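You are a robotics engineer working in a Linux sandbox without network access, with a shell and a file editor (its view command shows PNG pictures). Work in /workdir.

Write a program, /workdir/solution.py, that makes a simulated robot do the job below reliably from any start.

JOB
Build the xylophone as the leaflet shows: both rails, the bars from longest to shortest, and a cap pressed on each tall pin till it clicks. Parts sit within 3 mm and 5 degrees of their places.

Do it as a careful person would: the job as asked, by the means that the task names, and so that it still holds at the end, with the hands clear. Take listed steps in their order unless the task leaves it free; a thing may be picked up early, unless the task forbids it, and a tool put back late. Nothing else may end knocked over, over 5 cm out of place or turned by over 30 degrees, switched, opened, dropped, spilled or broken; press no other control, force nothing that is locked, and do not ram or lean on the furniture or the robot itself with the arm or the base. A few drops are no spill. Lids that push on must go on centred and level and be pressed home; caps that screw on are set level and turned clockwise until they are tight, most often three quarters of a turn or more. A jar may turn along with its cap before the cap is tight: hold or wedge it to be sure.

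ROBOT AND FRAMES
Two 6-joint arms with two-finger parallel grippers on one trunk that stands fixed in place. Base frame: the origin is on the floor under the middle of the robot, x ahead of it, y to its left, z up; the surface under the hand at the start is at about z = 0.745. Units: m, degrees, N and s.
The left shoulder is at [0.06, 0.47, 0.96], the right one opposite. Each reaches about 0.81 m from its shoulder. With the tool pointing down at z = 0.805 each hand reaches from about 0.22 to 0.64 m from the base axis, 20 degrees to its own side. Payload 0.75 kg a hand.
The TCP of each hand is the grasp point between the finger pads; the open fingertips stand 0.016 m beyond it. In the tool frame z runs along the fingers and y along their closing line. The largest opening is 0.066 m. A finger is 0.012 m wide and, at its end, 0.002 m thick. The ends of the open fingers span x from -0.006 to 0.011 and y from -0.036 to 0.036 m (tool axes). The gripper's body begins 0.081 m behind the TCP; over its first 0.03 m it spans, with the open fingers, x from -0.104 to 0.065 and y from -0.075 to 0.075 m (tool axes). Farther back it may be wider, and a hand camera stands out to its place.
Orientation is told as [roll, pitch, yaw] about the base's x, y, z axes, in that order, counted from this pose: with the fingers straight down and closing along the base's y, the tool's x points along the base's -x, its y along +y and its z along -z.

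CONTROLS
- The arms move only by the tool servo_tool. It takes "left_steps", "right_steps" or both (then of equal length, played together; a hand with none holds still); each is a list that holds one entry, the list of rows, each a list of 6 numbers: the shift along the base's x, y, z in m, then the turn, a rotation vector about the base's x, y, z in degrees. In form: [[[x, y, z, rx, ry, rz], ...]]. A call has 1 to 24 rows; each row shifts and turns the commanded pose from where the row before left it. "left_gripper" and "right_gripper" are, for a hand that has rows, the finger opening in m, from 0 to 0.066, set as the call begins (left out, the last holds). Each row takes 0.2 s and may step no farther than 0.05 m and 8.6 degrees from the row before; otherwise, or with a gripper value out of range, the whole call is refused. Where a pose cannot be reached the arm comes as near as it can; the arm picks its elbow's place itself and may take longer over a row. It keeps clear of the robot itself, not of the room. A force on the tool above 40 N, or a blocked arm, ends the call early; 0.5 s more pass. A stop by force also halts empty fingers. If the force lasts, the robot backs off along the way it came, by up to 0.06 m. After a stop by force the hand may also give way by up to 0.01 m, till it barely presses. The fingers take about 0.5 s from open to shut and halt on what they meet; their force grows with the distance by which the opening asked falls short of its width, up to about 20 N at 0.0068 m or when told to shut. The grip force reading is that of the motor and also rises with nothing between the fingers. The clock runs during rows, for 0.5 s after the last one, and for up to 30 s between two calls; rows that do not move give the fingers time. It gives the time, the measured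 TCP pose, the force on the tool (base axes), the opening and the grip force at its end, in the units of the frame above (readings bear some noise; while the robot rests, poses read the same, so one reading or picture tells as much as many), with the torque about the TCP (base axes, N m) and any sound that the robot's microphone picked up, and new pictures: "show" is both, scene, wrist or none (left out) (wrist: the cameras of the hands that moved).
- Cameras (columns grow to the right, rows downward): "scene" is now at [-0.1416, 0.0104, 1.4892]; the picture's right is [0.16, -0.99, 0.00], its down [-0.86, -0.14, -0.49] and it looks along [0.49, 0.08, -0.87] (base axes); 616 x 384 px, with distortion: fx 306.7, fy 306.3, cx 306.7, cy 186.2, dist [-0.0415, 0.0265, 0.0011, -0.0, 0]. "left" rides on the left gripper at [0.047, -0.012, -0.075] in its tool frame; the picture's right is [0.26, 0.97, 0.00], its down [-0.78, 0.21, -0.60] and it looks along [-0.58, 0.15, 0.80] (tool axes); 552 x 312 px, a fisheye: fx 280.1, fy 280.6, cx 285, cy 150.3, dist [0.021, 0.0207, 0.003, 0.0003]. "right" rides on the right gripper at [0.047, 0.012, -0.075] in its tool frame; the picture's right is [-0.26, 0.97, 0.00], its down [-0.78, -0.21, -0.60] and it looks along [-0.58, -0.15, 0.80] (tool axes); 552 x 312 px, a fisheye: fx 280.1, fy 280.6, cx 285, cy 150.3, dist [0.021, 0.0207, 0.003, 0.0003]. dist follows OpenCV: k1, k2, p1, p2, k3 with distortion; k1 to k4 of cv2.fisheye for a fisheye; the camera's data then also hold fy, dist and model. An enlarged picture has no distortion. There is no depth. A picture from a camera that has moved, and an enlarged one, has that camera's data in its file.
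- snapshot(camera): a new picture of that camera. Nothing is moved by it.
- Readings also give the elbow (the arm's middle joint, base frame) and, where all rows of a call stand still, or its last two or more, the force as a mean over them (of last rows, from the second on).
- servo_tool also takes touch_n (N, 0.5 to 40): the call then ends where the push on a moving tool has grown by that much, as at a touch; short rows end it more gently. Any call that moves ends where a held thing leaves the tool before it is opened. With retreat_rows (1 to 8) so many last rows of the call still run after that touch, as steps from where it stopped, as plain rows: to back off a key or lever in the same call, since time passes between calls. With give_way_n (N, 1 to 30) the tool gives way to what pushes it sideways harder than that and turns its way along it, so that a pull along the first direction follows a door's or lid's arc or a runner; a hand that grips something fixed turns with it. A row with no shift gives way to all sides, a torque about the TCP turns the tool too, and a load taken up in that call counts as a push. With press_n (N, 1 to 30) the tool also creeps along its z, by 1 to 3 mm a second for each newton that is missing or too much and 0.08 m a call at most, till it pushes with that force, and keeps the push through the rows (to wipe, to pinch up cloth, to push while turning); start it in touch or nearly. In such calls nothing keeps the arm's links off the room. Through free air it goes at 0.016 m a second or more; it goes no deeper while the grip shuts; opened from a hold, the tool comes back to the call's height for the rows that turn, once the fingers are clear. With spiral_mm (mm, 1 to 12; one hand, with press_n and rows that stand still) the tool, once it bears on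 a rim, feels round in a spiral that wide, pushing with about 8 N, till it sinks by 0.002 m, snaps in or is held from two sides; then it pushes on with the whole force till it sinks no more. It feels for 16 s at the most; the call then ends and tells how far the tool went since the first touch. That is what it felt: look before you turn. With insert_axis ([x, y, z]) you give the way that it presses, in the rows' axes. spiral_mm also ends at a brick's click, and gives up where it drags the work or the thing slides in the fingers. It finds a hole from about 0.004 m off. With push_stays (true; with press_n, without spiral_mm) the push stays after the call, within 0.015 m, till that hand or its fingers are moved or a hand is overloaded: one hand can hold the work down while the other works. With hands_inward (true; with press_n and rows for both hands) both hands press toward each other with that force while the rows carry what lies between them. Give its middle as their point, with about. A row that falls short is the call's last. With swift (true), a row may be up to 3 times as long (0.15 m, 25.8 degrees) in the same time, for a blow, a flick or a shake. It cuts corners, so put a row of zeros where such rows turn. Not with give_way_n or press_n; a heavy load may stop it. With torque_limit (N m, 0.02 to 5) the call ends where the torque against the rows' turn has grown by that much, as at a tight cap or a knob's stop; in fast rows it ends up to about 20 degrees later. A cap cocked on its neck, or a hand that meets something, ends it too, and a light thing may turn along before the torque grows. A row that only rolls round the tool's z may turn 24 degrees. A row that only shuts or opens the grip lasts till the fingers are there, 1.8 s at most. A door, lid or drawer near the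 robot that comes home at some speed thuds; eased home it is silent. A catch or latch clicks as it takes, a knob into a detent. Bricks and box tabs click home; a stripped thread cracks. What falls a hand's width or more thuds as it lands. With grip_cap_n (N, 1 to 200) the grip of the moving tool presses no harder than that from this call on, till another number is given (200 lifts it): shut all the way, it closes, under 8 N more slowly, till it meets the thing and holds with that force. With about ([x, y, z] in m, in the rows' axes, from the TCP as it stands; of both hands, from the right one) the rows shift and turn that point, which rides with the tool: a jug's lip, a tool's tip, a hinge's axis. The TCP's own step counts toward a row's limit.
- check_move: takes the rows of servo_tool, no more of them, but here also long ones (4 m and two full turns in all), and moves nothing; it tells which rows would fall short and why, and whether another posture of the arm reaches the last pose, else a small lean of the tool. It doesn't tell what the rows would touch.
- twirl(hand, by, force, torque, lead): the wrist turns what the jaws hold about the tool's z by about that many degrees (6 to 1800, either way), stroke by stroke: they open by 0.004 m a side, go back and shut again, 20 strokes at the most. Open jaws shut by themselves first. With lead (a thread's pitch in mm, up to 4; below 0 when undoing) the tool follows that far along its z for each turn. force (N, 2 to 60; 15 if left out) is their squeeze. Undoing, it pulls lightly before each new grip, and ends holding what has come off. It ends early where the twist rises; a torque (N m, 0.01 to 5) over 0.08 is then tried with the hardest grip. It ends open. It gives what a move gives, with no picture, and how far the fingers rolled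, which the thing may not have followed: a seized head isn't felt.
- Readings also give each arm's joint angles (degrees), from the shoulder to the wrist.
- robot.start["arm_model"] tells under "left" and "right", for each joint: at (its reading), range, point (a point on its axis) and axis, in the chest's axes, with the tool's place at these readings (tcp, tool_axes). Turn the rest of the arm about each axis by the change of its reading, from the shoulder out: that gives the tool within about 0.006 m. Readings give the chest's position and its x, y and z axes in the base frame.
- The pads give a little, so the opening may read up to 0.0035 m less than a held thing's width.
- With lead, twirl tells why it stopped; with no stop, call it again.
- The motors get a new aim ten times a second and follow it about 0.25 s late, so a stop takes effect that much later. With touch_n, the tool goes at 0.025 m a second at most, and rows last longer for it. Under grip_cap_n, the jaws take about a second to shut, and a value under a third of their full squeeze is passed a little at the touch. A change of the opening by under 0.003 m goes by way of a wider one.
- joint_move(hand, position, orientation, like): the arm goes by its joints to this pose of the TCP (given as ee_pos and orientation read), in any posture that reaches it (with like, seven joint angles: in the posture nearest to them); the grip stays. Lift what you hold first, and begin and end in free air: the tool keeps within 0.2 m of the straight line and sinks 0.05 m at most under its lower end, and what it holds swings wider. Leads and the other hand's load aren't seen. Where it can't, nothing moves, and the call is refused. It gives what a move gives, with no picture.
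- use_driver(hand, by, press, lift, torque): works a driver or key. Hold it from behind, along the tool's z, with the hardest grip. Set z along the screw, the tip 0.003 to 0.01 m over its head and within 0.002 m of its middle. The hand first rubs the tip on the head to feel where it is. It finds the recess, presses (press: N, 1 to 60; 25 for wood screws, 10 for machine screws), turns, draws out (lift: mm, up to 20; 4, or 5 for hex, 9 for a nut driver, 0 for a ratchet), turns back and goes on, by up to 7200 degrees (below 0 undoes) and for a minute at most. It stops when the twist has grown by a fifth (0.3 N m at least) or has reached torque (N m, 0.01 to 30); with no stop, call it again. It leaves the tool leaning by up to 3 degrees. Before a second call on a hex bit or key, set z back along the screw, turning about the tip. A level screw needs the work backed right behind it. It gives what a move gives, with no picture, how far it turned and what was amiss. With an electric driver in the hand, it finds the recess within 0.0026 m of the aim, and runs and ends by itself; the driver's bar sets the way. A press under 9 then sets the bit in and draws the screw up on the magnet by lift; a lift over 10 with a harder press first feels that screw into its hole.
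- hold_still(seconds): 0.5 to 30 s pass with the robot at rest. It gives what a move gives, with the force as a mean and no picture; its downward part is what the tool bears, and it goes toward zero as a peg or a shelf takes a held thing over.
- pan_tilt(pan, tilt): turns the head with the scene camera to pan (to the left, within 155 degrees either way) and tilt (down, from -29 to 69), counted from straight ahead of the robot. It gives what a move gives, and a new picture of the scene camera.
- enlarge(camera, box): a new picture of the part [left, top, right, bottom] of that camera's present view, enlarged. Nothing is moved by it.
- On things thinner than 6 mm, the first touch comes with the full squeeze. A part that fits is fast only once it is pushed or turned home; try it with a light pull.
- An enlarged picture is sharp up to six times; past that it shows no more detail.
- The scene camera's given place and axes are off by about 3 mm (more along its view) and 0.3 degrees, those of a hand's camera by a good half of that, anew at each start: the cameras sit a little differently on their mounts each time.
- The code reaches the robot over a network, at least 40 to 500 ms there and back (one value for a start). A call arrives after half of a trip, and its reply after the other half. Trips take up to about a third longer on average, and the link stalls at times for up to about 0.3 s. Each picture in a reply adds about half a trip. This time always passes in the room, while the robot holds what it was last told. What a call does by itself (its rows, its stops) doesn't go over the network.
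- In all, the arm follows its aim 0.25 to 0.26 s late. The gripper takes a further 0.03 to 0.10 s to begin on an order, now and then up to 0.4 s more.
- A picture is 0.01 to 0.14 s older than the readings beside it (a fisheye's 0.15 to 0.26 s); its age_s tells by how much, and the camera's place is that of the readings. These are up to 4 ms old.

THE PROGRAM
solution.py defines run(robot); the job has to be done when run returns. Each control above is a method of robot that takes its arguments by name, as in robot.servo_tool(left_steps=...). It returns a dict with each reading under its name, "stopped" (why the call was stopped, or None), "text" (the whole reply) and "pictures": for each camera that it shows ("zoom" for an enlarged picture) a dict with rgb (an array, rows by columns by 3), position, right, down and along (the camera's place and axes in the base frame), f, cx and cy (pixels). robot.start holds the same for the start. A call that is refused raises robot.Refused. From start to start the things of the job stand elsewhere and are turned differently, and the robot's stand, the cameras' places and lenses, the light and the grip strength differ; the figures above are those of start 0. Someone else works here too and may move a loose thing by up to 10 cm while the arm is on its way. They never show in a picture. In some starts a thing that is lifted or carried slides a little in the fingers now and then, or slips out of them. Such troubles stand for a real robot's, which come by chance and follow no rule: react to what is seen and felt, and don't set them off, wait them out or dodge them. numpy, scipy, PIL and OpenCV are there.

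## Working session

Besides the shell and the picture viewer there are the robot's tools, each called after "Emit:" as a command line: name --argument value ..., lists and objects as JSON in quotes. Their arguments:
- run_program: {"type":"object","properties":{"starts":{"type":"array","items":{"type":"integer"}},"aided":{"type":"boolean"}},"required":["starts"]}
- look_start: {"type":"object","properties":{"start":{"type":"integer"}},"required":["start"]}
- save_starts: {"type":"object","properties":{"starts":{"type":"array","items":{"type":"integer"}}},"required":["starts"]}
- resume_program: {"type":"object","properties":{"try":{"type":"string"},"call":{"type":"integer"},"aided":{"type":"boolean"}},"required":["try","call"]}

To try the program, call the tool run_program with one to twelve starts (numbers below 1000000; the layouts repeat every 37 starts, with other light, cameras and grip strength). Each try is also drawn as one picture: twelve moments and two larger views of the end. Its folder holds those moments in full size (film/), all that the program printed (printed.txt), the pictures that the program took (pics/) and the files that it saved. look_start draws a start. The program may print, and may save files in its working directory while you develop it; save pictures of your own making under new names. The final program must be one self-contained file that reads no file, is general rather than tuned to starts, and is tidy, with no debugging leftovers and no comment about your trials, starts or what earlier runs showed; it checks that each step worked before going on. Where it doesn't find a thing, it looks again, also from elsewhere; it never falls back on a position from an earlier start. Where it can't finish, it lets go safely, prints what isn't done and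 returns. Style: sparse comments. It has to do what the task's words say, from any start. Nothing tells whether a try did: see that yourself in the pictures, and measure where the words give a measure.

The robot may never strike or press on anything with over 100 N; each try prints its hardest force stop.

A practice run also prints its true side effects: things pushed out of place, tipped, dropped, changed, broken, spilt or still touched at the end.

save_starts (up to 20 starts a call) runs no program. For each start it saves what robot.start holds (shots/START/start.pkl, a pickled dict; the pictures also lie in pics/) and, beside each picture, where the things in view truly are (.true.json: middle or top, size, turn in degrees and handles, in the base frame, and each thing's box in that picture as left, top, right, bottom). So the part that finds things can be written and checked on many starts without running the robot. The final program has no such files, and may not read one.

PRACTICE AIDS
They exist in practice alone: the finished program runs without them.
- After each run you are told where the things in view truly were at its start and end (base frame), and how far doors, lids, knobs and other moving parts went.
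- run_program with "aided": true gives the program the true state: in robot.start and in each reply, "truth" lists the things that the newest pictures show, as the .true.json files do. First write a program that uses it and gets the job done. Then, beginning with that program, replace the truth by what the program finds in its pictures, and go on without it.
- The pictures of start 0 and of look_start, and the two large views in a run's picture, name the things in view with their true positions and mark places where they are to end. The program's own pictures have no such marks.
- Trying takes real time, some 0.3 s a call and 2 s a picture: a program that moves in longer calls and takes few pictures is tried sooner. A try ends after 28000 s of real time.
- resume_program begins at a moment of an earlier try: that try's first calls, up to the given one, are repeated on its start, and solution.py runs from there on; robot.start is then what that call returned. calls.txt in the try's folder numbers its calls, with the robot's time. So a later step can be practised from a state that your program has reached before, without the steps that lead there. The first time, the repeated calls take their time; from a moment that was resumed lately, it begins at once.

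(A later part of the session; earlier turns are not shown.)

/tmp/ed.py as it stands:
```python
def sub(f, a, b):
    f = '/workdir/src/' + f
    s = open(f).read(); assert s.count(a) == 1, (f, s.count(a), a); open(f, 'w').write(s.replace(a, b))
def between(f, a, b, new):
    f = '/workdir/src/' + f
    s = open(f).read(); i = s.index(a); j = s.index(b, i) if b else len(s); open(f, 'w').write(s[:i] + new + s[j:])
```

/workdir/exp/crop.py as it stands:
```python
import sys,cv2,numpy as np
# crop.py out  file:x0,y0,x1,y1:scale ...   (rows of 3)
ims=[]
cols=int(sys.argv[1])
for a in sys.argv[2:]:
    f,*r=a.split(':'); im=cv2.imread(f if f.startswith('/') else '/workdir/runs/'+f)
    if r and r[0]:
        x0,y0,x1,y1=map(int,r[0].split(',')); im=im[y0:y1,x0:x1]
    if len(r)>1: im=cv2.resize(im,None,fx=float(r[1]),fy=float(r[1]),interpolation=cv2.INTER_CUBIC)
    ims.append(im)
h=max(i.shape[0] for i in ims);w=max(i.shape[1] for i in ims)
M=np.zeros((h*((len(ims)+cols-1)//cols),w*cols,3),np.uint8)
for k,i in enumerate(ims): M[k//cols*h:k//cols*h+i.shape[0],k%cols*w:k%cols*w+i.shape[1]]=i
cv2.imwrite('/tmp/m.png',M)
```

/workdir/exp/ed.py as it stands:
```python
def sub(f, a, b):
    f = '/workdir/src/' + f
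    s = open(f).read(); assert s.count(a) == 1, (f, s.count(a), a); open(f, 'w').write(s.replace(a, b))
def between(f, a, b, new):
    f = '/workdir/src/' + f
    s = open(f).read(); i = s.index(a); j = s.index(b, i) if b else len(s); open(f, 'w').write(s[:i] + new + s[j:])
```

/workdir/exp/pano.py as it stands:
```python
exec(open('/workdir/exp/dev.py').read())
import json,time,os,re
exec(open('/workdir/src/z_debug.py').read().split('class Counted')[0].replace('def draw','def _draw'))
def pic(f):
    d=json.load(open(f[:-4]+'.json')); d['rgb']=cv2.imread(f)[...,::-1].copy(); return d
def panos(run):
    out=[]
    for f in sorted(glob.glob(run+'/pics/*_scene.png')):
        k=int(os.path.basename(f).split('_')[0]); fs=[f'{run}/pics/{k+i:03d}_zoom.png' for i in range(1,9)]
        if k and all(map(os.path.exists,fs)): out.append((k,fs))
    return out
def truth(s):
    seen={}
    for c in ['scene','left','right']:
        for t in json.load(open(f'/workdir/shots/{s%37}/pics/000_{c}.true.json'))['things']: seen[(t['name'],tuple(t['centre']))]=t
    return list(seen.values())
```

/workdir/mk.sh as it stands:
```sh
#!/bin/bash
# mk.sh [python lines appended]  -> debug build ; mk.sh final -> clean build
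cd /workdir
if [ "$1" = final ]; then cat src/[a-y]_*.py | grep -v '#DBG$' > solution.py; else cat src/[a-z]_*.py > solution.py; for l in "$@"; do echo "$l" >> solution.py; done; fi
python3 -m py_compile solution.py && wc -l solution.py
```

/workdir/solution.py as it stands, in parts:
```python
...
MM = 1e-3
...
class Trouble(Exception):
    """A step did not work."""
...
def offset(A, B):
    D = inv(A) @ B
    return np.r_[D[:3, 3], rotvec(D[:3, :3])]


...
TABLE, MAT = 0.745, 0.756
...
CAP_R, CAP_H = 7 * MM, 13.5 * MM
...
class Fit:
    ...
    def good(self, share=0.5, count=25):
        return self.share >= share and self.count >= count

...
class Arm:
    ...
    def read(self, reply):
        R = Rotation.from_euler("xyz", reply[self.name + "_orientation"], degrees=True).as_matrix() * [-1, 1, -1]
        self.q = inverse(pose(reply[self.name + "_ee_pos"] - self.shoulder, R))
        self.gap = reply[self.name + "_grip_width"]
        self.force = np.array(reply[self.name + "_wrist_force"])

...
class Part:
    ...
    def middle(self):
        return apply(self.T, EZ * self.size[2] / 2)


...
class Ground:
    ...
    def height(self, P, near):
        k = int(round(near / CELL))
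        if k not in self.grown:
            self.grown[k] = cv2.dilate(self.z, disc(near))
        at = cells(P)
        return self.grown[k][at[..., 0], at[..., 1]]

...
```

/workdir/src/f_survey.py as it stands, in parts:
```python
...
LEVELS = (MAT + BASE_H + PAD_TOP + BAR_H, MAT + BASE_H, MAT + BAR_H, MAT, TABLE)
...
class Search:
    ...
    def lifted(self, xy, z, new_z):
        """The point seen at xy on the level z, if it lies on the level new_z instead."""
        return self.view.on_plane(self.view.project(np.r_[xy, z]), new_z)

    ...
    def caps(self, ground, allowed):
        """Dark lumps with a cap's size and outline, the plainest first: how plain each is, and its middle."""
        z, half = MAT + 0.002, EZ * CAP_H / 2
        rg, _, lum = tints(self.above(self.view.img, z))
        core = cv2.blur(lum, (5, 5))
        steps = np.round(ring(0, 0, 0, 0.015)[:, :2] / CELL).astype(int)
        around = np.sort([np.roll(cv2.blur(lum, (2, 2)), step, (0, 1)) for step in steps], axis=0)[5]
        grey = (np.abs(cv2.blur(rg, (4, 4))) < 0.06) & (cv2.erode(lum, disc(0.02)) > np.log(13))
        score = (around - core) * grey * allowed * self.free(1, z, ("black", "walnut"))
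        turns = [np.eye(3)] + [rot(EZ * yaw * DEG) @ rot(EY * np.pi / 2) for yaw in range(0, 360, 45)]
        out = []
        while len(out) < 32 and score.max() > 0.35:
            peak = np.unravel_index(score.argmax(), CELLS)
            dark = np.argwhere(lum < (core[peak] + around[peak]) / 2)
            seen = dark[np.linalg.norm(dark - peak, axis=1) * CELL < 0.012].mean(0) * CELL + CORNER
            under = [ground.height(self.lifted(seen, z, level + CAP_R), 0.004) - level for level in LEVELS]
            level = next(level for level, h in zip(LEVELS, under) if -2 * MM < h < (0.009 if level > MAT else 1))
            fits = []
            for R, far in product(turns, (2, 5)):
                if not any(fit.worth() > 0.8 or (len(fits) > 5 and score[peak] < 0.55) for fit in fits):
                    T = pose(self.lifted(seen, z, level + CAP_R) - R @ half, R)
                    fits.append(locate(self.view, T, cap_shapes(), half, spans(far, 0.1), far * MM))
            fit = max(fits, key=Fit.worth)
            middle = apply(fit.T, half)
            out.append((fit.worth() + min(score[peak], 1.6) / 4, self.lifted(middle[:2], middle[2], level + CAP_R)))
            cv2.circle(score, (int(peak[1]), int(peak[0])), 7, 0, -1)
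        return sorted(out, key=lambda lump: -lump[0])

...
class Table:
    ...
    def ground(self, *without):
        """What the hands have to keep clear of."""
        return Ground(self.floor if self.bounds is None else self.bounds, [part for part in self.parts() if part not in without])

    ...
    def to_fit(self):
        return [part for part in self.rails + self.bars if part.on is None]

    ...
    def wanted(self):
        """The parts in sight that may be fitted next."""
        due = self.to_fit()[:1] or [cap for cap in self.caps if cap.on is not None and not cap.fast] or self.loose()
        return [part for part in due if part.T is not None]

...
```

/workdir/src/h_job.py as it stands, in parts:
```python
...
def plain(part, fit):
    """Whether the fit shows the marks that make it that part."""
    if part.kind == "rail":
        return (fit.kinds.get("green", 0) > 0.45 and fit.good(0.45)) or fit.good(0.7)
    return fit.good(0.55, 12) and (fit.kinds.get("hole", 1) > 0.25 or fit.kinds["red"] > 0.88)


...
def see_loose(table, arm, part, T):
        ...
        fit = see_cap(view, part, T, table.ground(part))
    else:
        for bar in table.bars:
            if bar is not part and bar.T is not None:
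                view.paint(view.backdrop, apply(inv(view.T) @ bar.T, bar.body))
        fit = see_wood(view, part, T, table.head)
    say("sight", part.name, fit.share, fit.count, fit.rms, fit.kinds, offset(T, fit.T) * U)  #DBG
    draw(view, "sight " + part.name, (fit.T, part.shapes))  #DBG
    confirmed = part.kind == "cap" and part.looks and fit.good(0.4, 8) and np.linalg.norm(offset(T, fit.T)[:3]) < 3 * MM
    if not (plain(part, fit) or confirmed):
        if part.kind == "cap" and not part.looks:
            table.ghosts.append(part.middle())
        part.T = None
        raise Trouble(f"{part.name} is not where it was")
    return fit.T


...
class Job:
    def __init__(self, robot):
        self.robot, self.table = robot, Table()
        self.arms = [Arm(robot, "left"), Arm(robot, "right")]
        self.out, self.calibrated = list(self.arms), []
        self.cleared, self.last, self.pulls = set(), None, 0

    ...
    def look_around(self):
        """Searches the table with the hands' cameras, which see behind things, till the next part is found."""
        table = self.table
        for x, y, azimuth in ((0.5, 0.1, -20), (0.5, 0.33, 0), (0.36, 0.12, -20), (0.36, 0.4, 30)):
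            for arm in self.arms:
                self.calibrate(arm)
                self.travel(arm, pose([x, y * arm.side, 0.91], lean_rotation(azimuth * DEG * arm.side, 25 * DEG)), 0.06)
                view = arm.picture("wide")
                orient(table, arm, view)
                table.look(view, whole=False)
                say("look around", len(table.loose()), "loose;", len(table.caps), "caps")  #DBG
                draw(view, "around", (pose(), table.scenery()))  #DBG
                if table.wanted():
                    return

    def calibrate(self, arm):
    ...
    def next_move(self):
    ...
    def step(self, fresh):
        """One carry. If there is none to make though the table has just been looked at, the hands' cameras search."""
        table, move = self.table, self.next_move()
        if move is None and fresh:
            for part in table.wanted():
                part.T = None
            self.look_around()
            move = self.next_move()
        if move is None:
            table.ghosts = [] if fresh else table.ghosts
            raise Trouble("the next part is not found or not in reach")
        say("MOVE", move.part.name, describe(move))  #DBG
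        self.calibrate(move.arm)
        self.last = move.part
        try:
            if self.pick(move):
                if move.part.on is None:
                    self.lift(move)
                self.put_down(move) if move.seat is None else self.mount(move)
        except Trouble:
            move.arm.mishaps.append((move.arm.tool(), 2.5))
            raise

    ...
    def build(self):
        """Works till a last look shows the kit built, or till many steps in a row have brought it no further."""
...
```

```bash
cd /workdir; cat exp/sv2.py; cat exp/rep.py; for r in runs/03[4-8]_*; do n=$(grep -m1 "^survey" $r/log.txt); echo "$r $n $(grep -c 'cap is not where' $r/log.txt)"; done | awk '$5!=8 || $NF>0' | head -40
```

```text
exec(open('/workdir/exp/pano.py').read())
names=['longest','second','third','fourth','fifth','sixth','seventh','shortest']
RUN={}
for r in sorted(glob.glob('/workdir/runs/0[23]*'))[1:]:
    if panos(r): RUN.setdefault(int(r.split('start')[1]),r)
def view_of(s,k=0): return stitch([pic(f) for f in panos(RUN[s])[k][1]])
def test(s):
    v=view_of(s); t0=time.time(); tb=Table(); v.balance(); tb.first_look(v); t1=time.time(); v.T=shifted(v.told,tb.head_error); tb.look(v); t2=time.time()
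    T=truth(s); o=[]; E=[]
    for p,n in zip([tb.base]+tb.rails+tb.bars,['base','maple','walnut']+names):
        if p.T is None: o.append(n+' MISSING'); continue
        t=[t for t in T if n in t['name']][0]; V=apply(p.T,p.points); c=(V.min(0)+V.max(0))/2
        e=(c-t['centre'])*1000; E.append((n,e,p.tilt()/DEG,t['tilt']))
    m=np.median([e for _,e,_,_ in E],0)*[1,1,0]
    for n,e,a,b in E:
        if np.abs(e-m).max()>2.5 or abs(a-b)>4: o.append('%s %s t%.0f/%d'%(n,fmt(e-m),a,b))
    print(s,'caps',len(tb.caps),'t %.1f %.1f'%(t1-t0,t2-t1),' | '.join(o),flush=True)
    return v,tb
if __name__=='__main__':
    for s in list(map(int,sys.argv[1:])) or sorted(RUN): test(s)
exec(open('/workdir/exp/pano.py').read())
import gzip
def load(path):
    class Loader(pickle.Unpickler):
        def persistent_load(s,k): return None if k=='robot' else globals()[k]
    job=Loader(gzip.open(path)).load(); tb=job.table
    for a in job.arms: a.mishaps=getattr(a,"mishaps",[]); a.pops=[]
    tb.askew=[]; tb.head=getattr(tb,'head',np.array([-0.14,0,1.49]))
    for p in [tb.base]+tb.rails+tb.bars+tb.caps: p.sure=getattr(p,'sure',True); p.looks=0
    for i,b in enumerate(tb.bars): b.shapes=bar_shapes(i)
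    return job
def calls(run):
    L=[l.split() for l in open(run+'/calls.txt') if l[0].isdigit()]
    z=sorted(glob.glob(run+'/pics/*_zoom.png'),key=lambda f:int(os.path.basename(f).split('_')[0]))
    e=[int(l[0]) for l in L if l[3]=='enlarge']; assert len(e)==len(z),(len(e),len(z))
    return dict(zip(e,z)),[int(l[0]) for l in L if l[3]=='pan_tilt']
def states(run): return {int(s[-7:-3]):s for s in sorted(glob.glob(run+'/state*.gz'))}
def survey(run,call):
    P,_=calls(run); S=states(run); before=[c for c in S if c<call]
    v=stitch([pic(P[call+i]) for i in range(1,9)])
    if before: tb=load(S[max(before)]).table; v.balance(tb.gain)
    else: tb=Table(); v.balance(); tb.first_look(v)
    v.T=shifted(v.told,tb.head_error); return tb,v
def sighting(run,call):
    P,_=calls(run); job=load(states(run)[call]); log=open(run+'/log.txt').read()
    m=re.search(r'MOVE (.*?) (left|right) from ([-\d.]+),([-\d.]+),([-\d.]+).* gap(\d+) call%d '%call,log)
    arm=job.arms[m[2]=='right']; at=np.array([float(m[k]) for k in (3,4,5)])
    part=min([p for p in job.table.loose() if p.name==m[1]],key=lambda p:np.linalg.norm(p.T[:3,3]-at))
    a0=Arm(type('R',(),dict(start=pickle.load(open('/workdir/shots/%d/start.pkl'%(int(run.split('start')[1])%37),'rb'))))(),arm.name)
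    seq=[P[c] for c in sorted(P) if c>call][:2]
    arm.q=inverse(shifted(View(pic(seq[0])).told@inv(a0.eye),-arm.shoulder)); arm.gap=int(m[6])*MM; arm.swung=False
    arm.robot=type('R',(),dict(enlarge=lambda s,**k:{'pictures':{'zoom':pic(seq.pop(0))}}))()
    return job,arm,part
show=draw
runs/034_start91  0
runs/036_start118 survey 18 loose; 8 caps [] 1
runs/036_start119 survey 18 loose; 8 caps [] 1
runs/036_start124 survey 18 loose; 8 caps [] 4
runs/036_start53 survey 18 loose; 8 caps [] 5
runs/036_start55 survey 18 loose; 8 caps [] 1
runs/036_start77 survey 18 loose; 8 caps [] 3
runs/037_start151 survey 18 loose; 8 caps [] 1
runs/038_start192 survey 18 loose; 8 caps [] 1
runs/038_start200 survey 18 loose; 8 caps [] 1
```

```bash
cd /workdir; for r in runs/03[6-8]_*; do grep -B4 "cap is not where" $r/log.txt | grep -E "sight a cap [0-9]|pic" | paste - - | sed "s|^|$r |" | cut -c1-170; done; echo; grep -h "sight a cap [0-9]" runs/03[78]_*/log.txt | awk '{print int($4*10)/10}' | sort | uniq -c
```

```text
runs/036_start118 sight a cap 0.22 10 0.40 bla:0.22 [-29.3 -12.2 6.5 -60.5 66.7 -0.0]	  pic 111 sight a cap
runs/036_start119 sight a cap 0.33 13 0.44 bla:0.33 [-5.7 -10.9 6.5 90.1 -2.6 0.0]	  pic 134 sight a cap
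runs/036_start124 sight a cap 0.36 19 0.31 bla:0.36 [-9.8 3.8 7.6 -5.1 89.9 -0.0]	  pic 105 sight a cap
runs/036_start124   pic 142 orient	sight a cap 0.33 17 0.48 bla:0.33 [-2.2 -1.9 6.5 -0.0 90.0 0.0]
runs/036_start124   pic 143 sight a cap	  pic 154 orient
runs/036_start124 sight a cap 0.41 15 0.40 bla:0.41 [-0.2 6.1 35.6 93.6 3.2 -0.0]	  pic 155 sight a cap
runs/036_start124   pic 180 orient	sight a cap 0.48 14 0.56 bla:0.48 [-8.4 -7.5 6.5 44.6 78.2 0.0]
runs/036_start124   pic 181 sight a cap	
runs/036_start53 sight a cap 0.42 14 0.32 bla:0.42 [-11.1 -16.4 8.1 -0.6 90.0 -0.0]	  pic 121 sight a cap
runs/036_start53   pic 144 orient	sight a cap 0.42 22 0.58 bla:0.42 [12.2 4.8 6.5 88.0 18.8 0.0]
runs/036_start53   pic 145 sight a cap	  pic 160 orient
runs/036_start53 sight a cap 0.54 14 0.46 bla:0.54 [-11.2 -7.9 6.5 77.7 45.4 0.0]	  pic 161 sight a cap
runs/036_start53   pic 176 orient	sight a cap 0.30 11 0.30 bla:0.30 [4.6 -1.8 6.5 90.0 -0.4 0.0]
runs/036_start53   pic 177 sight a cap	  pic 192 orient
runs/036_start53 sight a cap 0.47 15 0.41 bla:0.47 [-5.1 -6.0 6.5 42.4 79.4 -0.0]	  pic 193 sight a cap
runs/036_start55   pic 117 orient	sight a cap 0.38 20 0.48 bla:0.38 [2.6 -4.6 5.9 -89.9 -6.2 0.0]
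runs/036_start55   pic 118 sight a cap	
runs/036_start77 sight a cap 0.49 17 0.46 bla:0.49 [8.7 -18.4 7.2 -2.1 -89.9 -0.0]	  pic 122 sight a cap
runs/036_start77   pic 168 orient	sight a cap 0.27 14 0.22 bla:0.27 [-4.5 -5.8 6.5 -1.4 -90.0 0.0]
runs/036_start77   pic 169 sight a cap	  pic 197 orient
runs/036_start77 sight a cap 0.39 18 0.45 bla:0.39 [23.2 15.9 6.5 -88.8 14.8 0.0]	  pic 198 sight a cap
runs/037_start151 sight a cap 0.00 0 9.00 bla:0.00 [5.4 20.2 13.3 169.1 61.6 0.0]	  pic 115 sight a cap
runs/038_start192 sight a cap 0.52 17 0.65 bla:0.52 [1.3 19.1 6.5 14.9 88.8 0.0]	  pic 5 sight a cap
runs/038_start200   pic 105 orient	sight a cap 0.00 0 9.00 bla:0.00 [-3.8 21.1 -0.2 0.0 0.0 0.0]
runs/038_start200   pic 106 sight a cap	

      2 0
      3 0.5
      6 0.6
     21 0.7
     25 0.8
     86 0.9
    154 1
```

```bash
cd /workdir; grep -B9 -A8 "cap is not where" runs/038_start200/log.txt | cut -c1-170;  grep -B9 -A8 "cap is not where" runs/037_start151/log.txt | cut -c1-170; python3 exp/crop.py 2 038_start200/d106.jpg 037_start151/d115.jpg
```

```text
  press 10 [0.1 -0.0 -0.4] [-3.2 -4.2 11.5]
  base shift 1.77
MOVE a cap right from 0.386,-0.389,0.756 t0 to seat u-2 z10 l30 c0 gap26 call359 t610
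travel right 36 [-0.4 0.8 0.1 -0.1 -0.2 0.1]
orient 0.60 58 [0.6 0.2 -2.0 -0.1 0.5 -0.2] False
  pic 105 orient
  cap [0.0 0.0 0.0 0.0] tilt 0.00 level 756.00 0.25
sight a cap 0.00 0 9.00 bla:0.00 [-3.8 21.1 -0.2 0.0 0.0 0.0]
  pic 106 sight a cap
TROUBLE a cap is not where it was
travel right 20 [-0.4 0.2 -0.1 -0.1 0.5 0.0]
  in seat bar 1 0.98 0.97 91 0.97
  in seat bar 2 0.98 0.95 86 1.27
  in seat bar 3 1.00 0.97 85 1.34
  in seat bar 4 1.00 0.89 76 0.51
  in seat bar 5 0.96 0.95 78 0.46
  in seat bar 6 0.96 0.91 72 0.35
  in seat bar 7 0.96 0.89 68 0.34
   !!  snap []
  press 10 [0.1 -0.7 1.3] [-3.9 -5.2 11.7]
  base shift 2.96
MOVE a cap right from 0.442,-0.252,0.756 t0 to seat u-2 z10 l30 c0 gap26 call437 t881
travel right 36 [0.8 -0.8 0.5 0.3 -0.2 -0.2]
orient 0.59 75 [-1.2 -0.5 -0.1 -0.1 0.1 -0.2] True
  cap [0.0 0.0 0.0 0.0] tilt 180.00 level 756.00 0.25
sight a cap 0.00 0 9.00 bla:0.00 [5.4 20.2 13.3 169.1 61.6 0.0]
  pic 115 sight a cap
TROUBLE a cap is not where it was
travel right 18 [-0.2 -1.4 1.2 0.2 0.4 0.1]
  in seat cap 0.00
  in seat bar 1 0.98 0.95 86 1.07
  in seat bar 2 1.00 0.95 84 0.54
  in seat bar 3 1.00 0.93 78 1.46
  in seat bar 4 0.98 0.94 76 1.02
  in seat bar 5 0.96 0.95 74 0.82
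  in seat bar 6 0.96 0.95 71 1.79
```

View /tmp/m.png

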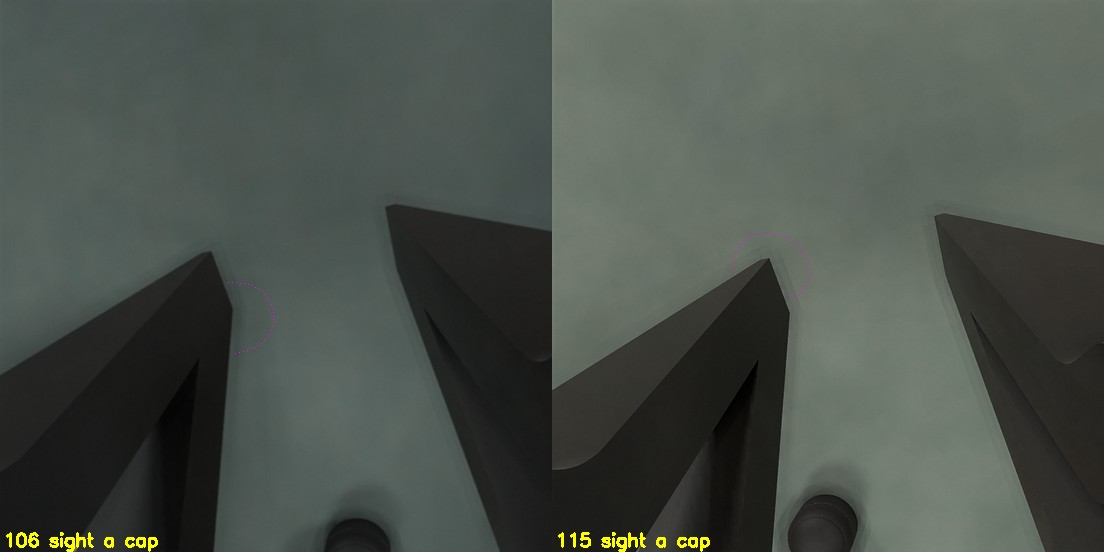

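```bash
cd /workdir; cp solution.py /tmp/sol038.py
python3 - <<'E'
exec(open('/workdir/exp/ed.py').read())
sub('f_survey.py','''            under = [ground.height(self.lifted(seen, z, level + CAP_R), 0.004) - level for level in LEVELS]
            level = next(level for level, h in zip(LEVELS, under) if -2 * MM < h < (0.009 if level > MAT else 1))
''','''            under = {level: ground.height(self.lifted(seen, z, level + CAP_R), 0.004) - level for level in LEVELS}
            levels = (MAT, TABLE) if under[MAT] < 2 * MM else LEVELS
            level = next(level for level in levels if -2 * MM < under[level] < (0.009 if level > MAT else 1))
''')
sub('h_job.py','''    confirmed = part.kind == "cap" and part.looks and fit.good(0.4, 8) and np.linalg.norm(offset(T, fit.T)[:3]) < 3 * MM
    if not (plain(part, fit) or confirmed):
        if part.kind == "cap" and not part.looks:
            table.ghosts.append(part.middle())
        part.T = None
        raise Trouble(f"{part.name} is not where it was")
    return fit.T
''','''    if plain(part, fit):
        return fit.T
    if part.kind == "cap":
        # A finger may hide half of it: it gets a closer look, but the head camera is not believed there again.
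        table.ghosts += [] if part.looks else [part.middle()]
        if fit.good(0.4, 8) and (not part.looks or np.linalg.norm(offset(T, fit.T)[:3]) < 3 * MM):
            return fit.T
    part.T = None
    raise Trouble(f"{part.name} is not where it was")
''')
sub('h_job.py','''                if table.wanted():
                    return
''','''                if table.wanted() and len(table.caps) > 7:
                    return
''')
sub('h_job.py','''which see behind things, till the next part is found."""''','''which see behind things, till the next part and all caps are found."""''')
sub('h_job.py','''        table, move = self.table, self.next_move()
        if move is None and fresh:''','''        table = self.table
        if len(table.caps) < 8 and table.to_fit() and self.searches < 2:
            # Once the bars are on, a cap behind the base is out of reach.
            table.ghosts, self.searches = [], self.searches + 1
            self.look_around()
        move = self.next_move()
        if move is None and fresh:''')
sub('h_job.py','self.cleared, self.last, self.pulls = set(), None, 0','self.cleared, self.last, self.pulls, self.searches = set(), None, 0, 0')
E
./mk.sh
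for r in runs/038_*; do grep -n -B12 "TROUBLE the fingers are stopped" $r/log.txt | grep -E "MOVE|sight|down|at grip|TROUBLE" | sed "s|^|${r#runs/038_} |" | cut -c1-170; done
```

```text
2272 solution.py
start154 349-sight bar 7 0.96 92 0.45 hol:0.96 red:0.96 [2.4 18.0 2.4 28.4 -0.6 3.8]
start154 350-  pic 78 sight bar 7
start154 351-MOVE bar 7 right from 0.645,-0.314,0.748 t27 to 0.38,0.02,90 u-46 z12 l39 c10 gap43 call277 t482 skew-12,-8
start154 354-sight bar 7 0.95 110 0.25 hol:1.00 red:0.93 [-0.3 1.4 0.9 0.3 -0.7 3.6]
start154 355-  pic 79 sight bar 7
start154 356-  down -2.06 [24.1 -2.3 -5.7]
start154 357-  at grip 3.41 [4.0 0.4 -3.4 -0.2 0.2 0.0]
start154 358:TROUBLE the fingers are stopped on their way down
start185 363-MOVE bar 7 right from 0.667,-0.328,0.752 t8 to 0.38,-0.02,90 u-27 z9 l28 c4 gap38 call279 t556 skew-0,8
start185 366-sight bar 7 0.97 76 0.39 hol:1.00 red:0.96 [0.5 -0.2 -0.5 -2.1 -0.0 -0.4]
start185 367-  pic 81 sight bar 7
start185 368-  down 3.57 [-20.2 -7.8 3.7]
start185 369-  at grip 2.33 [1.9 -0.9 -3.7 0.5 0.0 0.2]
start185 370:TROUBLE the fingers are stopped on their way down
start189 729-sight a cap 1.00 51 0.47 bla:1.00 [-2.4 10.8 6.7 89.9 -4.4 0.0]
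start189 730-  pic 142 sight a cap
start189 731-MOVE a cap left from 0.404,-0.016,0.756 t0 to 0.41,-0.01,0 u-2 z10 l30 c1 gap30 call641 t1114
start189 736-sight a cap 0.96 50 0.46 bla:0.96 [-6.2 1.4 6.7 3.6 89.9 0.0]
start189 737-  pic 143 sight a cap
start189 738-  down 7.17 [-3.5 6.0 3.8]
start189 739-  at grip 5.02 [4.7 3.1 -5.6 -0.8 0.5 -0.2]
start189 740:TROUBLE the fingers are stopped on their way down
```

```bash
cd /workdir; for s in 154 189 204; do echo == $s; awk '/^MOVE/{buf=""} {buf=buf"\n"$0} /TROUBLE a cap does not/{print buf}' runs/038_start$s/log.txt | grep -vE "^travel|pic |^orient|near " | cut -c1-130 | tail -34; done
```

```text
== 154
  down -0.12 [-4.8 -2.8 3.7]
  at grip 0.50 [0.4 -0.2 -0.3 0.0 -0.2 -0.1]
  gripped 13.30 [1.9 0.6 -0.3 -0.2 0.2 0.0]
held 0.62 23 0.46 bla:0.62 [-0.7 -0.0 0.0 0.0 0.0 -0.0] gap 13.30
base 0.78 141 0.46 bra:0.67 hol:0.42 map:0.43 red:0.96 wal:0.12 woo:0.40 [-1.6 -0.4 -1.1 0.0 0.0 -0.3]
  misses [14.4 2.3 18.9]
held 0.62 23 0.45 bla:0.62 [0.0 0.0 0.0 0.0 0.0 0.0] gap 13.30
  pin 0.53 9 0.68 [-1.0 -0.0 -0.0 0.0 0.0 0.0]
  hover 0.86 [0.3 -0.8 11.8]
  hover 0.29 [0.2 -0.2 11.2]
  thread [0.4 1.2 8.8]
  stir [0.4 -0.1 9.1] [-6.4 -8.8 7.0]
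  felt [-1.8 3.3 2.8] [-9.8 -3.1 8.2]
  base others 0.70 0.70
base 0.75 129 0.52 hol:0.72 map:0.60 red:0.73 wal:0.57 woo:1.00 [2.8 -1.8 1.8 0.1 -0.0 0.5]
  misses [-4.9 2.3 1.1]
  base others 0.11 0.68
base 0.77 134 0.70 bra:1.00 hol:0.65 map:0.62 red:0.84 wal:0.00 woo:0.67 [4.0 -7.3 -2.3 0.0 0.0 0.7]
  misses [5.2 2.0 12.1]
held 0.43 16 0.53 bla:0.43 [0.3 1.1 0.0 0.0 0.0 -0.0] gap 12.80
  pin 0.50 7 0.72 [-0.3 -0.3 -0.0 0.0 0.0 0.0]
  hover 0.78 [0.4 -0.1 13.2]
  hover 0.69 [-0.5 -0.5 11.4]
  thread [-0.7 3.0 7.0]
  stir [-3.4 -1.5 3.4] [-4.7 -5.8 2.9]
  base others 0.70 0.70
base 0.74 116 0.50 hol:0.69 map:0.56 red:0.76 wal:0.00 woo:1.00 [-1.2 1.4 2.3 0.0 -0.0 0.5]
  misses [-1.6 -1.5 1.1]
  press 10 [-1.1 -1.0 -0.5] [-0.4 -1.6 13.2]
  press 14 [-1.1 -0.7 -0.6] [-1.1 -2.2 16.9]
  press 18 [-1.0 -0.7 -2.0] [4.3 2.2 19.7]
  press 22 [-1.1 -0.5 -2.3] [-7.7 -11.3 23.2]
  press 26 [-1.3 -0.5 -2.9] [5.3 4.1 20.1]
TROUBLE a cap does not click onto its pin
== 189

MOVE a cap right from 0.493,-0.432,0.745 t0 to seat u-2 z10 l30 c0 gap26 call373 t605
  cap [98.9] tilt 0.00 level 745.00 0.91
sight a cap 1.00 46 0.21 bla:1.00 [2.1 -2.0 -0.2 0.0 0.0 0.0]
  down -0.90 [-5.8 1.3 5.3]
  at grip 3.07 [-1.7 -2.7 0.9 0.5 -0.3 -0.0]
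  gripped 12.80 [-1.4 -2.0 1.0 0.5 -0.3 -0.1]
held 0.51 19 0.30 bla:0.51 [0.3 0.5 0.0 -0.0 -0.0 0.0] gap 12.80
  base others 0.63 0.62
base 0.66 187 0.43 bra:0.37 hol:0.75 map:0.13 red:0.71 wal:1.00 woo:1.00 [-0.2 -1.2 -0.4 -0.1 0.1 -0.3]
  misses [12.8 0.4 18.9]
held 0.53 19 0.26 bla:0.53 [-0.2 -0.0 0.0 -0.0 -0.0 0.0] gap 12.80
  pin 0.71 12 0.43 [-0.0 -0.5 -0.0 0.0 0.0 0.0]
  hover 0.51 [-0.4 0.2 12.2]
  hover 1.04 [0.2 -0.8 9.6]
  thread [0.3 0.4 2.4]
  press 10 [0.7 -0.4 -1.0] [-4.4 -4.1 11.4]
  press 14 [-0.6 -0.6 -0.7] [8.4 6.6 5.3]
  press 18 [-0.4 -0.8 -0.9] [-1.5 -3.4 15.6]
  press 22 [-0.9 -1.0 -0.8] [12.8 8.4 11.5]
  press 26 [-0.7 -1.1 -0.9] [1.0 -2.8 25.2]
TROUBLE a cap does not click onto its pin
== 204

MOVE a cap right from 0.678,-0.343,0.745 t0 to seat u-2 z10 l30 c0 gap26 call468 t922
  cap [98.1] tilt 0.00 level 745.00 -0.54
sight a cap 1.00 43 0.28 bla:1.00 [-0.3 -1.2 -0.2 -0.0 0.0 -0.0]
  down 1.91 [-0.2 0.2 3.0]
  at grip 0.60 [0.6 -0.1 0.1 0.1 0.1 0.1]
  gripped 13.10 [-3.1 1.3 1.8 -0.5 -0.5 -0.0]
held 1.00 41 0.44 bla:1.00 [0.9 0.4 0.1 -0.0 0.1 0.0] gap 13.10
base 0.68 253 0.54 bla:0.48 bra:0.12 gre:0.00 hol:0.65 map:0.18 red:0.81 wal:0.28 woo:0.45 [-0.3 0.0 0.2 0.2 0.0 0.2]
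  misses [11.1 1.8 23.9]
held 1.00 41 0.39 bla:1.00 [0.0 0.0 0.0 0.0 0.0 0.0] gap 13.10
  pin 0.38 6 0.79 [-0.3 -0.4 -0.0 0.0 0.0 0.0]
  hover 2.13 [-0.2 -1.3 8.6]
  hover 1.11 [1.1 -0.0 10.8]
  thread [1.3 1.6 5.5]
  stir [0.1 0.6 2.2] [6.5 6.2 1.7]
  base others 0.65 0.66
base 0.72 303 0.62 bla:0.61 hol:0.75 map:0.47 red:0.78 wal:0.18 woo:0.86 [0.1 0.0 0.3 0.1 0.0 0.2]
  misses [0.0 0.6 1.9]
  press 10 [0.1 0.6 1.1] [6.5 8.4 15.1]
  press 14 [0.1 0.6 1.1] [-5.1 -8.4 15.3]
  press 18 [0.1 0.6 1.0] [-1.6 -2.9 19.6]
  press 22 [0.1 0.8 0.8] [0.2 -2.1 23.2]
  press 26 [-0.1 0.6 0.9] [-7.1 -13.3 25.6]
TROUBLE a cap does not click onto its pin
```

```bash
cd /workdir; for s in 189 204 154; do echo == $s; grep -B4 -A22 "TROUBLE a cap does not" runs/038_start$s/log.txt | grep -vE "^travel|in seat|^orient|near " | cut -c1-150; done; cat src/d_arm.py | sed -n 60,225p
```

```text
== 189
  press 18 [-0.4 -0.8 -0.9] [-1.5 -3.4 15.6]
  press 22 [-0.9 -1.0 -0.8] [12.8 8.4 11.5]
  press 26 [-0.7 -1.1 -0.9] [1.0 -2.8 25.2]
  pic 114 no click
TROUBLE a cap does not click onto its pin
  put down [0.3 -1.2 1.8 -0.5 -0.2 0.2]
survey 8 loose; 8 caps []
  pic 115 survey
MOVE a cap left from 0.436,0.409,0.745 t0 to seat u-2 z10 l30 c0 gap26 call426 t685
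  pic 116 orient
  cap [98.6] tilt 0.00 level 745.00 0.82
sight a cap 1.00 47 0.24 bla:1.00 [-0.2 1.0 -0.2 0.0 0.0 0.0]
  pic 117 sight a cap
  down 0.53 [-6.3 2.5 4.2]
  at grip 0.38 [0.4 0.3 -0.4 0.2 -0.4 0.5]
== 204
  press 18 [0.1 0.6 1.0] [-1.6 -2.9 19.6]
  press 22 [0.1 0.8 0.8] [0.2 -2.1 23.2]
  press 26 [-0.1 0.6 0.9] [-7.1 -13.3 25.6]
  pic 129 no click
TROUBLE a cap does not click onto its pin
  put down [0.6 0.1 2.0 -0.2 0.0 0.2]
survey 6 loose; 8 caps []
  pic 130 survey
MOVE a cap left from 0.380,0.284,0.756 t0 to seat u-2 z10 l30 c0 gap26 call518 t999
  cap [98.3] tilt 0.00 level 756.00 1.28
sight a cap 1.00 47 0.26 bla:1.00 [0.3 0.1 -0.2 0.0 0.0 0.0]
  pic 131 sight a cap
  down 1.66 [2.0 -0.6 2.8]
  at grip 2.26 [-0.7 -1.7 -1.4 0.5 -0.5 0.2]
  gripped 13.10 [-0.9 -1.1 -2.0 0.4 -0.5 0.1]
== 154
  press 18 [-1.0 -0.7 -2.0] [4.3 2.2 19.7]
  press 22 [-1.1 -0.5 -2.3] [-7.7 -11.3 23.2]
  press 26 [-1.3 -0.5 -2.9] [5.3 4.1 20.1]
  pic 111 no click
TROUBLE a cap does not click onto its pin
  put down [-0.7 0.6 -1.0 0.2 -0.2 0.4]
survey 8 loose; 8 caps []
  pic 112 survey
MOVE a cap left from 0.404,0.452,0.745 t0 to seat u-2 z10 l30 c0 gap26 call442 t772
  cap [98.9] tilt 0.00 level 745.00 2.65
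sight a cap 1.00 46 0.21 bla:1.00 [-0.2 -0.5 -0.2 0.0 -0.0 0.0]
  pic 113 sight a cap
  down -0.70 [1.9 -1.2 2.8]
  at grip 1.59 [-1.4 -0.9 0.2 0.1 -0.5 0.1]
  gripped 13.20 [-0.1 -0.7 0.7 0.1 -0.1 0.3]


def finger_points(gap):
    t = np.array([0, 0.05, 0.1, 0.15, 0.2, 0.27, 0.35, 0.45, 0.6, 0.8, 1])[:, None, None]
    out = []
    for _, V in finger_shapes(gap)[:2]:
        tip, root = V[[2, 3, 0, 1]], V[4:]
        tip, root = (np.vstack([W, (W[:2] + W[2:]) / 2]) for W in (tip, root))
        out.append((tip + t * (root - tip)).reshape(-1, 3))
    return np.vstack(out)


def lattice(*spans):
    axes = [np.linspace(a, b, int((b - a) / 14) + 2) for a, b in spans]
    return np.stack(np.meshgrid(*axes), -1).reshape(-1, 3) * MM


BODY = np.vstack([lattice((-24, 24), (-75, 75), (-95, -81)), lattice((28, 64), (-22, 22), (-92, -74)),
                  lattice((-102, -62), (-22, 22), (-108, -96)), lattice((-110, -100), (-22, 22), (-130, -114)),
                  lattice((-45, 35), (-40, 40), (-150, -140)), lattice((-35, 35), (-45, 45), (-215, -205))])


class Arm:
    """One arm. Poses are true ones: the readings are corrected by what its camera has seen."""

    def __init__(self, robot, name):
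        self.robot, self.name = robot, name
        self.side = 1 if name == "left" else -1
        start = robot.start
        self.shoulder = np.array(start["chest position"]) + start["arm_model"][name]["point"][1]
        self.error = np.zeros(9)
        self.doubt = np.diag(np.r_[[1.3 * DEG] * 6, [4 * MM] * 3] ** 2)
        self.lead = np.zeros(6)
        self.read(start)
        self.eye = inv(self.tool()) @ View(start["pictures"][name]).told
        self.swung = self.clicked = False
        self.refusals, self.mishaps, self.pops = 0, [], []
        self.part = self.held = self.width = self.gain = None

    def read(self, reply):
        R = Rotation.from_euler("xyz", reply[self.name + "_orientation"], degrees=True).as_matrix() * [-1, 1, -1]
        self.q = inverse(pose(reply[self.name + "_ee_pos"] - self.shoulder, R))
        self.gap = reply[self.name + "_grip_width"]
        self.force = np.array(reply[self.name + "_wrist_force"])

    def listen(self, reply):
        heard = str(reply.get("heard"))
        self.clicked |= "snap" in heard or "click" in heard
        self.pops += [self.tool()[:3, 3]] * ("pop" in heard)

    def tool(self, q=None):
        return pose(self.shoulder + self.error[6:]) @ forward((self.q if q is None else q) + self.error[:6])

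    def joints(self, T):
        return inverse(shifted(T, -self.shoulder - self.error[6:])) - self.error[:6]

    def send(self, rows, **options):
        """Plays rows; False if they ended early or fell short."""
        reply = self.robot.servo_tool(**{self.name + "_steps": [[[float(v) for v in row] for row in rows]]}, **options)
        self.read(reply)
        self.listen(reply)
        self.lead = self.lead * 0 if reply["stopped"] else np.clip(self.lead, -BAND, BAND)
        if reply["stopped"] or reply.get("heard") or "out of reach" in reply["text"]: say("   !!", str(reply["stopped"])[18:80], reply.get("heard"), [l[50:150] for l in reply["text"].splitlines() if "out of reach" in l])  #DBG
        if self.part and self.gap < self.width - max(0.0035, 0.3 * self.width):
            self.part.T = self.part = None
            raise Trouble("the part slipped out of the fingers")
        return not reply["stopped"] and "out of reach" not in reply["text"]

    def drive(self, waypoints, gap=None, loaded=False, load=0.0):
        """Plays joint waypoints, each joint led by its friction and by load. Loaded: something may hold the hand back."""
        waypoints = [np.clip(q, LOW, HIGH) for q in waypoints]
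        options = {} if gap is None else {self.name + "_gripper": float(gap)}
        while waypoints:
            start, turn, lead, rows = self.q, self.q, self.lead, []
            last = lead_pose(start, lead)
            while waypoints and len(rows) < 20:
                q = waypoints.pop(0)
                going = np.abs(q - turn) > 0.025 * DEG
                lead = np.where(going, BAND * np.sign(q - turn), np.clip(lead, -BAND, BAND))
                turn = np.where(going, q, turn)
                T = lead_pose(q, lead + load)
                row = np.r_[T[:3, 3] - last[:3, 3], rotvec(T[:3, :3] @ last[:3, :3].T) / DEG]
                n = int(max(np.linalg.norm(row[:3]) / 0.049, np.linalg.norm(row[3:]) / 8.5)) + 1
                rows, last = rows + [row / n] * n, T
            self.swung = np.abs(rows[-1] / [MM, MM, MM, 0.3, 0.3, 0.3]).max() > 8
            if not self.send(rows[:24], **options) or len(rows) > 24:
                return False
            lag = lead + load + q - self.q
            went = (np.abs(self.q - start) > 0.2 * DEG) & (np.abs(q - start) > 0.2 * DEG)
            self.lead = lag if loaded else np.clip(np.where(went, lead, lag), -BAND, BAND)
            trace("drive", self, lag, loaded)  #DBG
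        return True

    def line(self, T, step=0.015, **options):
        here = self.tool()
        w = rotvec(T[:3, :3] @ here[:3, :3].T)
        n = int(max(np.linalg.norm(T[:3, 3] - here[:3, 3]) / step, np.linalg.norm(w) / (4 * DEG))) + 1
        path = [pose(here[:3, 3] + t * (T[:3, 3] - here[:3, 3]), rot(t * w) @ here[:3, :3]) for t in np.arange(1, n + 1) / n]
        return self.drive([self.joints(P) for P in path], **options)

    def bearing(self, force):
        """The lead of the joints that makes the fingertips push down with that force."""
        axes, points, T = chain(self.q)
        return np.cross(axes, apply(T, PAD) - points) @ (-force * EZ) / STIFF

    def feel(self, reach):
        """Presses down lightly and feels round for a hole, up to reach (mm)."""
        self.send([np.zeros(6)] * 2, press_n=6, spiral_mm=reach, insert_axis=[0, 0, -1])
        trace("feel", self, self.lead, True)  #DBG

    def miss(self, T, marks):
        """How far the marks (points in the tool's axes) are from where they would be at T."""
        return np.linalg.norm((apply(self.tool(), marks) - apply(T, marks)) * [1, 1, 0.5], axis=-1).max()

    def settle(self, T, marks=PAD, within=0.6 * MM, tries=5):
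        for _ in range(tries):
            if self.miss(T, marks) < within or self.force[2] > 15:
                break
            self.line(T)
        return self.miss(T, marks)

    def grip(self, gap):
        self.drive([self.q] * 3, gap=gap)

    def picture(self, lens):
        if self.swung:
            self.drive([self.q])
        reply = self.robot.enlarge(camera=self.name, box=LENSES[lens])
        self.listen(reply)
        if reply.get("heard"): say("   !! in picture", reply.get("heard"))  #DBG
        view = View(reply["pictures"]["zoom"])
        view.q, view.T = self.q, self.tool() @ self.eye
        for _, V in finger_shapes(self.gap):
            view.paint(view.hidden, apply(inv(self.eye), V))
        view.hidden = cv2.dilate(view.hidden, np.ones((7, 7), np.uint8))
        self.gain = view.balance(self.gain)
        return view

    def find_fingers(self, view):
        """Corrects the camera's place on the hand from the fingers' outline."""
        hidden, view.hidden = view.hidden, np.zeros_like(view.hidden)
        shapes = finger_shapes(self.gap)
        fit = fit_pose(view, inv(self.eye), shapes[:2], [3 * MM] * 3 + [0.1 * DEG] * 3, (16, 10, 6, 4, 3, 2),
                       cover=[apply(inv(self.eye), V) for _, V in shapes[2:4]])
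        view.hidden = hidden
        if fit.good(0.45):
            self.eye = inv(fit.C)
        return fit

    def learn(self, view, fit, T, sigma):
        """Updates the joints' errors from a thing that is known to lie at T within sigma."""
        axes, points, _ = chain(view.q + self.error[:6])
        seen = view.T @ fit.C
        levers = seen[:3, 3] - self.shoulder - points
        J = np.block([[np.cross(axes, levers).T, np.eye(3)], [axes.T, np.zeros((3, 3))]])
        J = np.kron(np.eye(2), seen[:3, :3].T) @ J
        noise = np.linalg.inv(fit.info + np.eye(6)) + np.diag(np.square(sigma) + np.r_[[0.7 * MM] * 3, [0.25 * DEG] * 3] ** 2)
        miss = offset(seen, T)
        S = np.linalg.inv(J @ self.doubt @ J.T + noise)
        if miss @ S @ miss > 35:
            return False
        gain = self.doubt @ J.T @ S
        self.error = self.error + gain @ miss
        self.doubt = self.doubt - gain @ J @ self.doubt + np.diag(np.r_[[0.03 * DEG] * 6, [0.2 * MM] * 3] ** 2)
        view.T = self.tool(view.q) @ self.eye
        return True
```

```bash
cd /workdir; python3 exp/crop.py 3 038_start189/d114.jpg 038_start204/d129.jpg 038_start154/d111.jpg 038_start189/d113.jpg 038_start204/d127.jpg 038_start154/d109.jpg; grep -h "  press" runs/03[78]_*/log.txt | awk '{print $2}' | sort | uniq -c; grep -E "MOVE a cap|press|snap|pop|TROUBLE" runs/038_start189/log.txt | cut -c1-120
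```

```text
    187 10
     47 14
      9 18
      5 22
      5 26
MOVE a cap right from 0.493,-0.432,0.745 t0 to seat u-2 z10 l30 c0 gap26 call373 t605
  press 10 [0.7 -0.4 -1.0] [-4.4 -4.1 11.4]
  press 14 [-0.6 -0.6 -0.7] [8.4 6.6 5.3]
  press 18 [-0.4 -0.8 -0.9] [-1.5 -3.4 15.6]
  press 22 [-0.9 -1.0 -0.8] [12.8 8.4 11.5]
  press 26 [-0.7 -1.1 -0.9] [1.0 -2.8 25.2]
TROUBLE a cap does not click onto its pin
MOVE a cap left from 0.436,0.409,0.745 t0 to seat u-2 z10 l30 c0 gap26 call426 t685
   !!  snap []
  press 10 [1.1 0.5 2.6] [0.9 2.1 11.0]
MOVE a cap left from 0.496,0.390,0.756 t0 to seat u-2 z10 l30 c0 gap26 call448 t721
MOVE a cap left from 0.505,0.395,0.745 t0 to seat u-2 z10 l30 c2 gap26 call451 t725
   !!  snap []
  press 10 [0.6 0.8 1.0] [5.3 -3.9 13.1]
MOVE a cap left from 0.314,0.336,0.756 t0 to seat u-2 z10 l30 c0 gap26 call480 t780
   !!  snap []
  press 10 [-0.2 -0.2 0.9] [-2.8 3.8 9.5]
MOVE a cap right from 0.282,0.047,0.745 t0 to 0.41,-0.01,30 u2 z10 l0 c8 gap26 call502 t807
MOVE a cap left from 0.288,0.046,0.752 t90 to 0.39,-0.07,-30 u-2 z7 l72 c15 gap26 call508 t824
MOVE a cap right from 0.283,0.049,0.745 t0 to 0.41,-0.01,30 u2 z10 l0 c7 gap30 call514 t843
MOVE a cap right from 0.408,-0.013,0.756 t0 to seat u-2 z10 l30 c0 gap26 call536 t890
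MOVE a cap left from 0.410,-0.015,0.756 t0 to 0.41,-0.01,0 u-2 z10 l30 c1 gap30 call541 t902
MOVE a cap right from 0.408,-0.013,0.756 t0 to seat u-2 z10 l30 c0 gap26 call562 t939
MOVE a cap left from 0.407,-0.015,0.756 t0 to 0.41,-0.01,0 u-2 z10 l30 c1 gap30 call568 t953
MOVE a cap right from 0.408,-0.013,0.756 t0 to seat u-2 z10 l30 c0 gap26 call585 t992
MOVE a cap left from 0.402,-0.010,0.756 t0 to 0.41,-0.01,0 u-2 z10 l30 c1 gap30 call591 t1006
MOVE a cap right from 0.408,-0.013,0.756 t0 to seat u-2 z10 l30 c0 gap26 call611 t1047
MOVE a cap left from 0.408,-0.011,0.756 t0 to 0.41,-0.01,0 u-2 z10 l30 c1 gap30 call617 t1061
MOVE a cap right from 0.408,-0.013,0.756 t0 to seat u-2 z10 l30 c0 gap26 call635 t1100
MOVE a cap left from 0.404,-0.016,0.756 t0 to 0.41,-0.01,0 u-2 z10 l30 c1 gap30 call641 t1114
TROUBLE the fingers are stopped on their way down
MOVE a cap right from 0.372,-0.013,0.756 t0 to seat u-2 z10 l30 c0 gap26 call663 t1153
   !!  snap []
  press 10 [-1.9 -0.5 0.7] [2.1 -2.0 13.8]
MOVE a cap right from 0.319,-0.218,0.756 t0 to seat u-2 z10 l30 c0 gap26 call689 t1198
  press 10 [-0.8 -0.9 0.7] [11.3 6.2 7.3]
   !!  snap []
  press 14 [-0.9 -0.7 -0.2] [-10.3 -4.3 15.3]
MOVE a cap right from 0.321,-0.071,0.756 t0 to seat u-2 z10 l30 c0 gap26 call711 t1225
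   !!  snap []
  press 10 [-0.3 -0.4 0.2] [-11.9 -7.6 11.7]
MOVE a cap right from 0.301,-0.040,0.756 t0 to seat u-2 z10 l30 c0 gap26 call737 t1253
   !!  snap []
  press 10 [0.2 0.6 0.3] [-3.5 -2.3 9.9]
MOVE a cap right from 0.404,-0.014,0.756 t0 to seat u-2 z10 l30 c0 gap26 call763 t1282
MOVE a cap right from 0.404,-0.015,0.756 t0 to 0.37,-0.01,110 u-2 z10 l30 c0 gap30 call766 t1285
MOVE a cap right from 0.368,-0.013,0.756 t0 to seat u-2 z10 l30 c0 gap26 call781 t1313
MOVE a cap right from 0.369,-0.014,0.756 t0 to 0.37,-0.01,110 u-2 z10 l30 c0 gap30 call785 t1316
MOVE a cap right from 0.368,-0.013,0.756 t0 to seat u-2 z10 l30 c0 gap26 call803 t1344
MOVE a cap right from 0.365,-0.015,0.756 t0 to 0.37,-0.01,110 u-2 z10 l30 c0 gap30 call807 t1347
MOVE a cap right from 0.368,-0.013,0.756 t0 to seat u-2 z10 l30 c0 gap26 call823 t1373
MOVE a cap right from 0.368,-0.012,0.756 t0 to 0.37,-0.01,110 u-2 z10 l30 c0 gap30 call826 t1375
MOVE a cap right from 0.368,-0.013,0.756 t0 to seat u-2 z10 l30 c0 gap26 call841 t1403
MOVE a cap left from 0.361,-0.014,0.763 t90 to 0.37,-0.01,101 u2 z7 l-72 c1 gap26 call844 t1404
MOVE a cap right from 0.368,-0.013,0.756 t0 to seat u-2 z10 l30 c0 gap26 call865 t1451
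  press 10 [-0.7 0.4 -0.1] [-7.9 -6.8 9.0]
   !!  snap []
  press 14 [-0.8 0.1 -1.0] [9.9 10.6 14.2]
```

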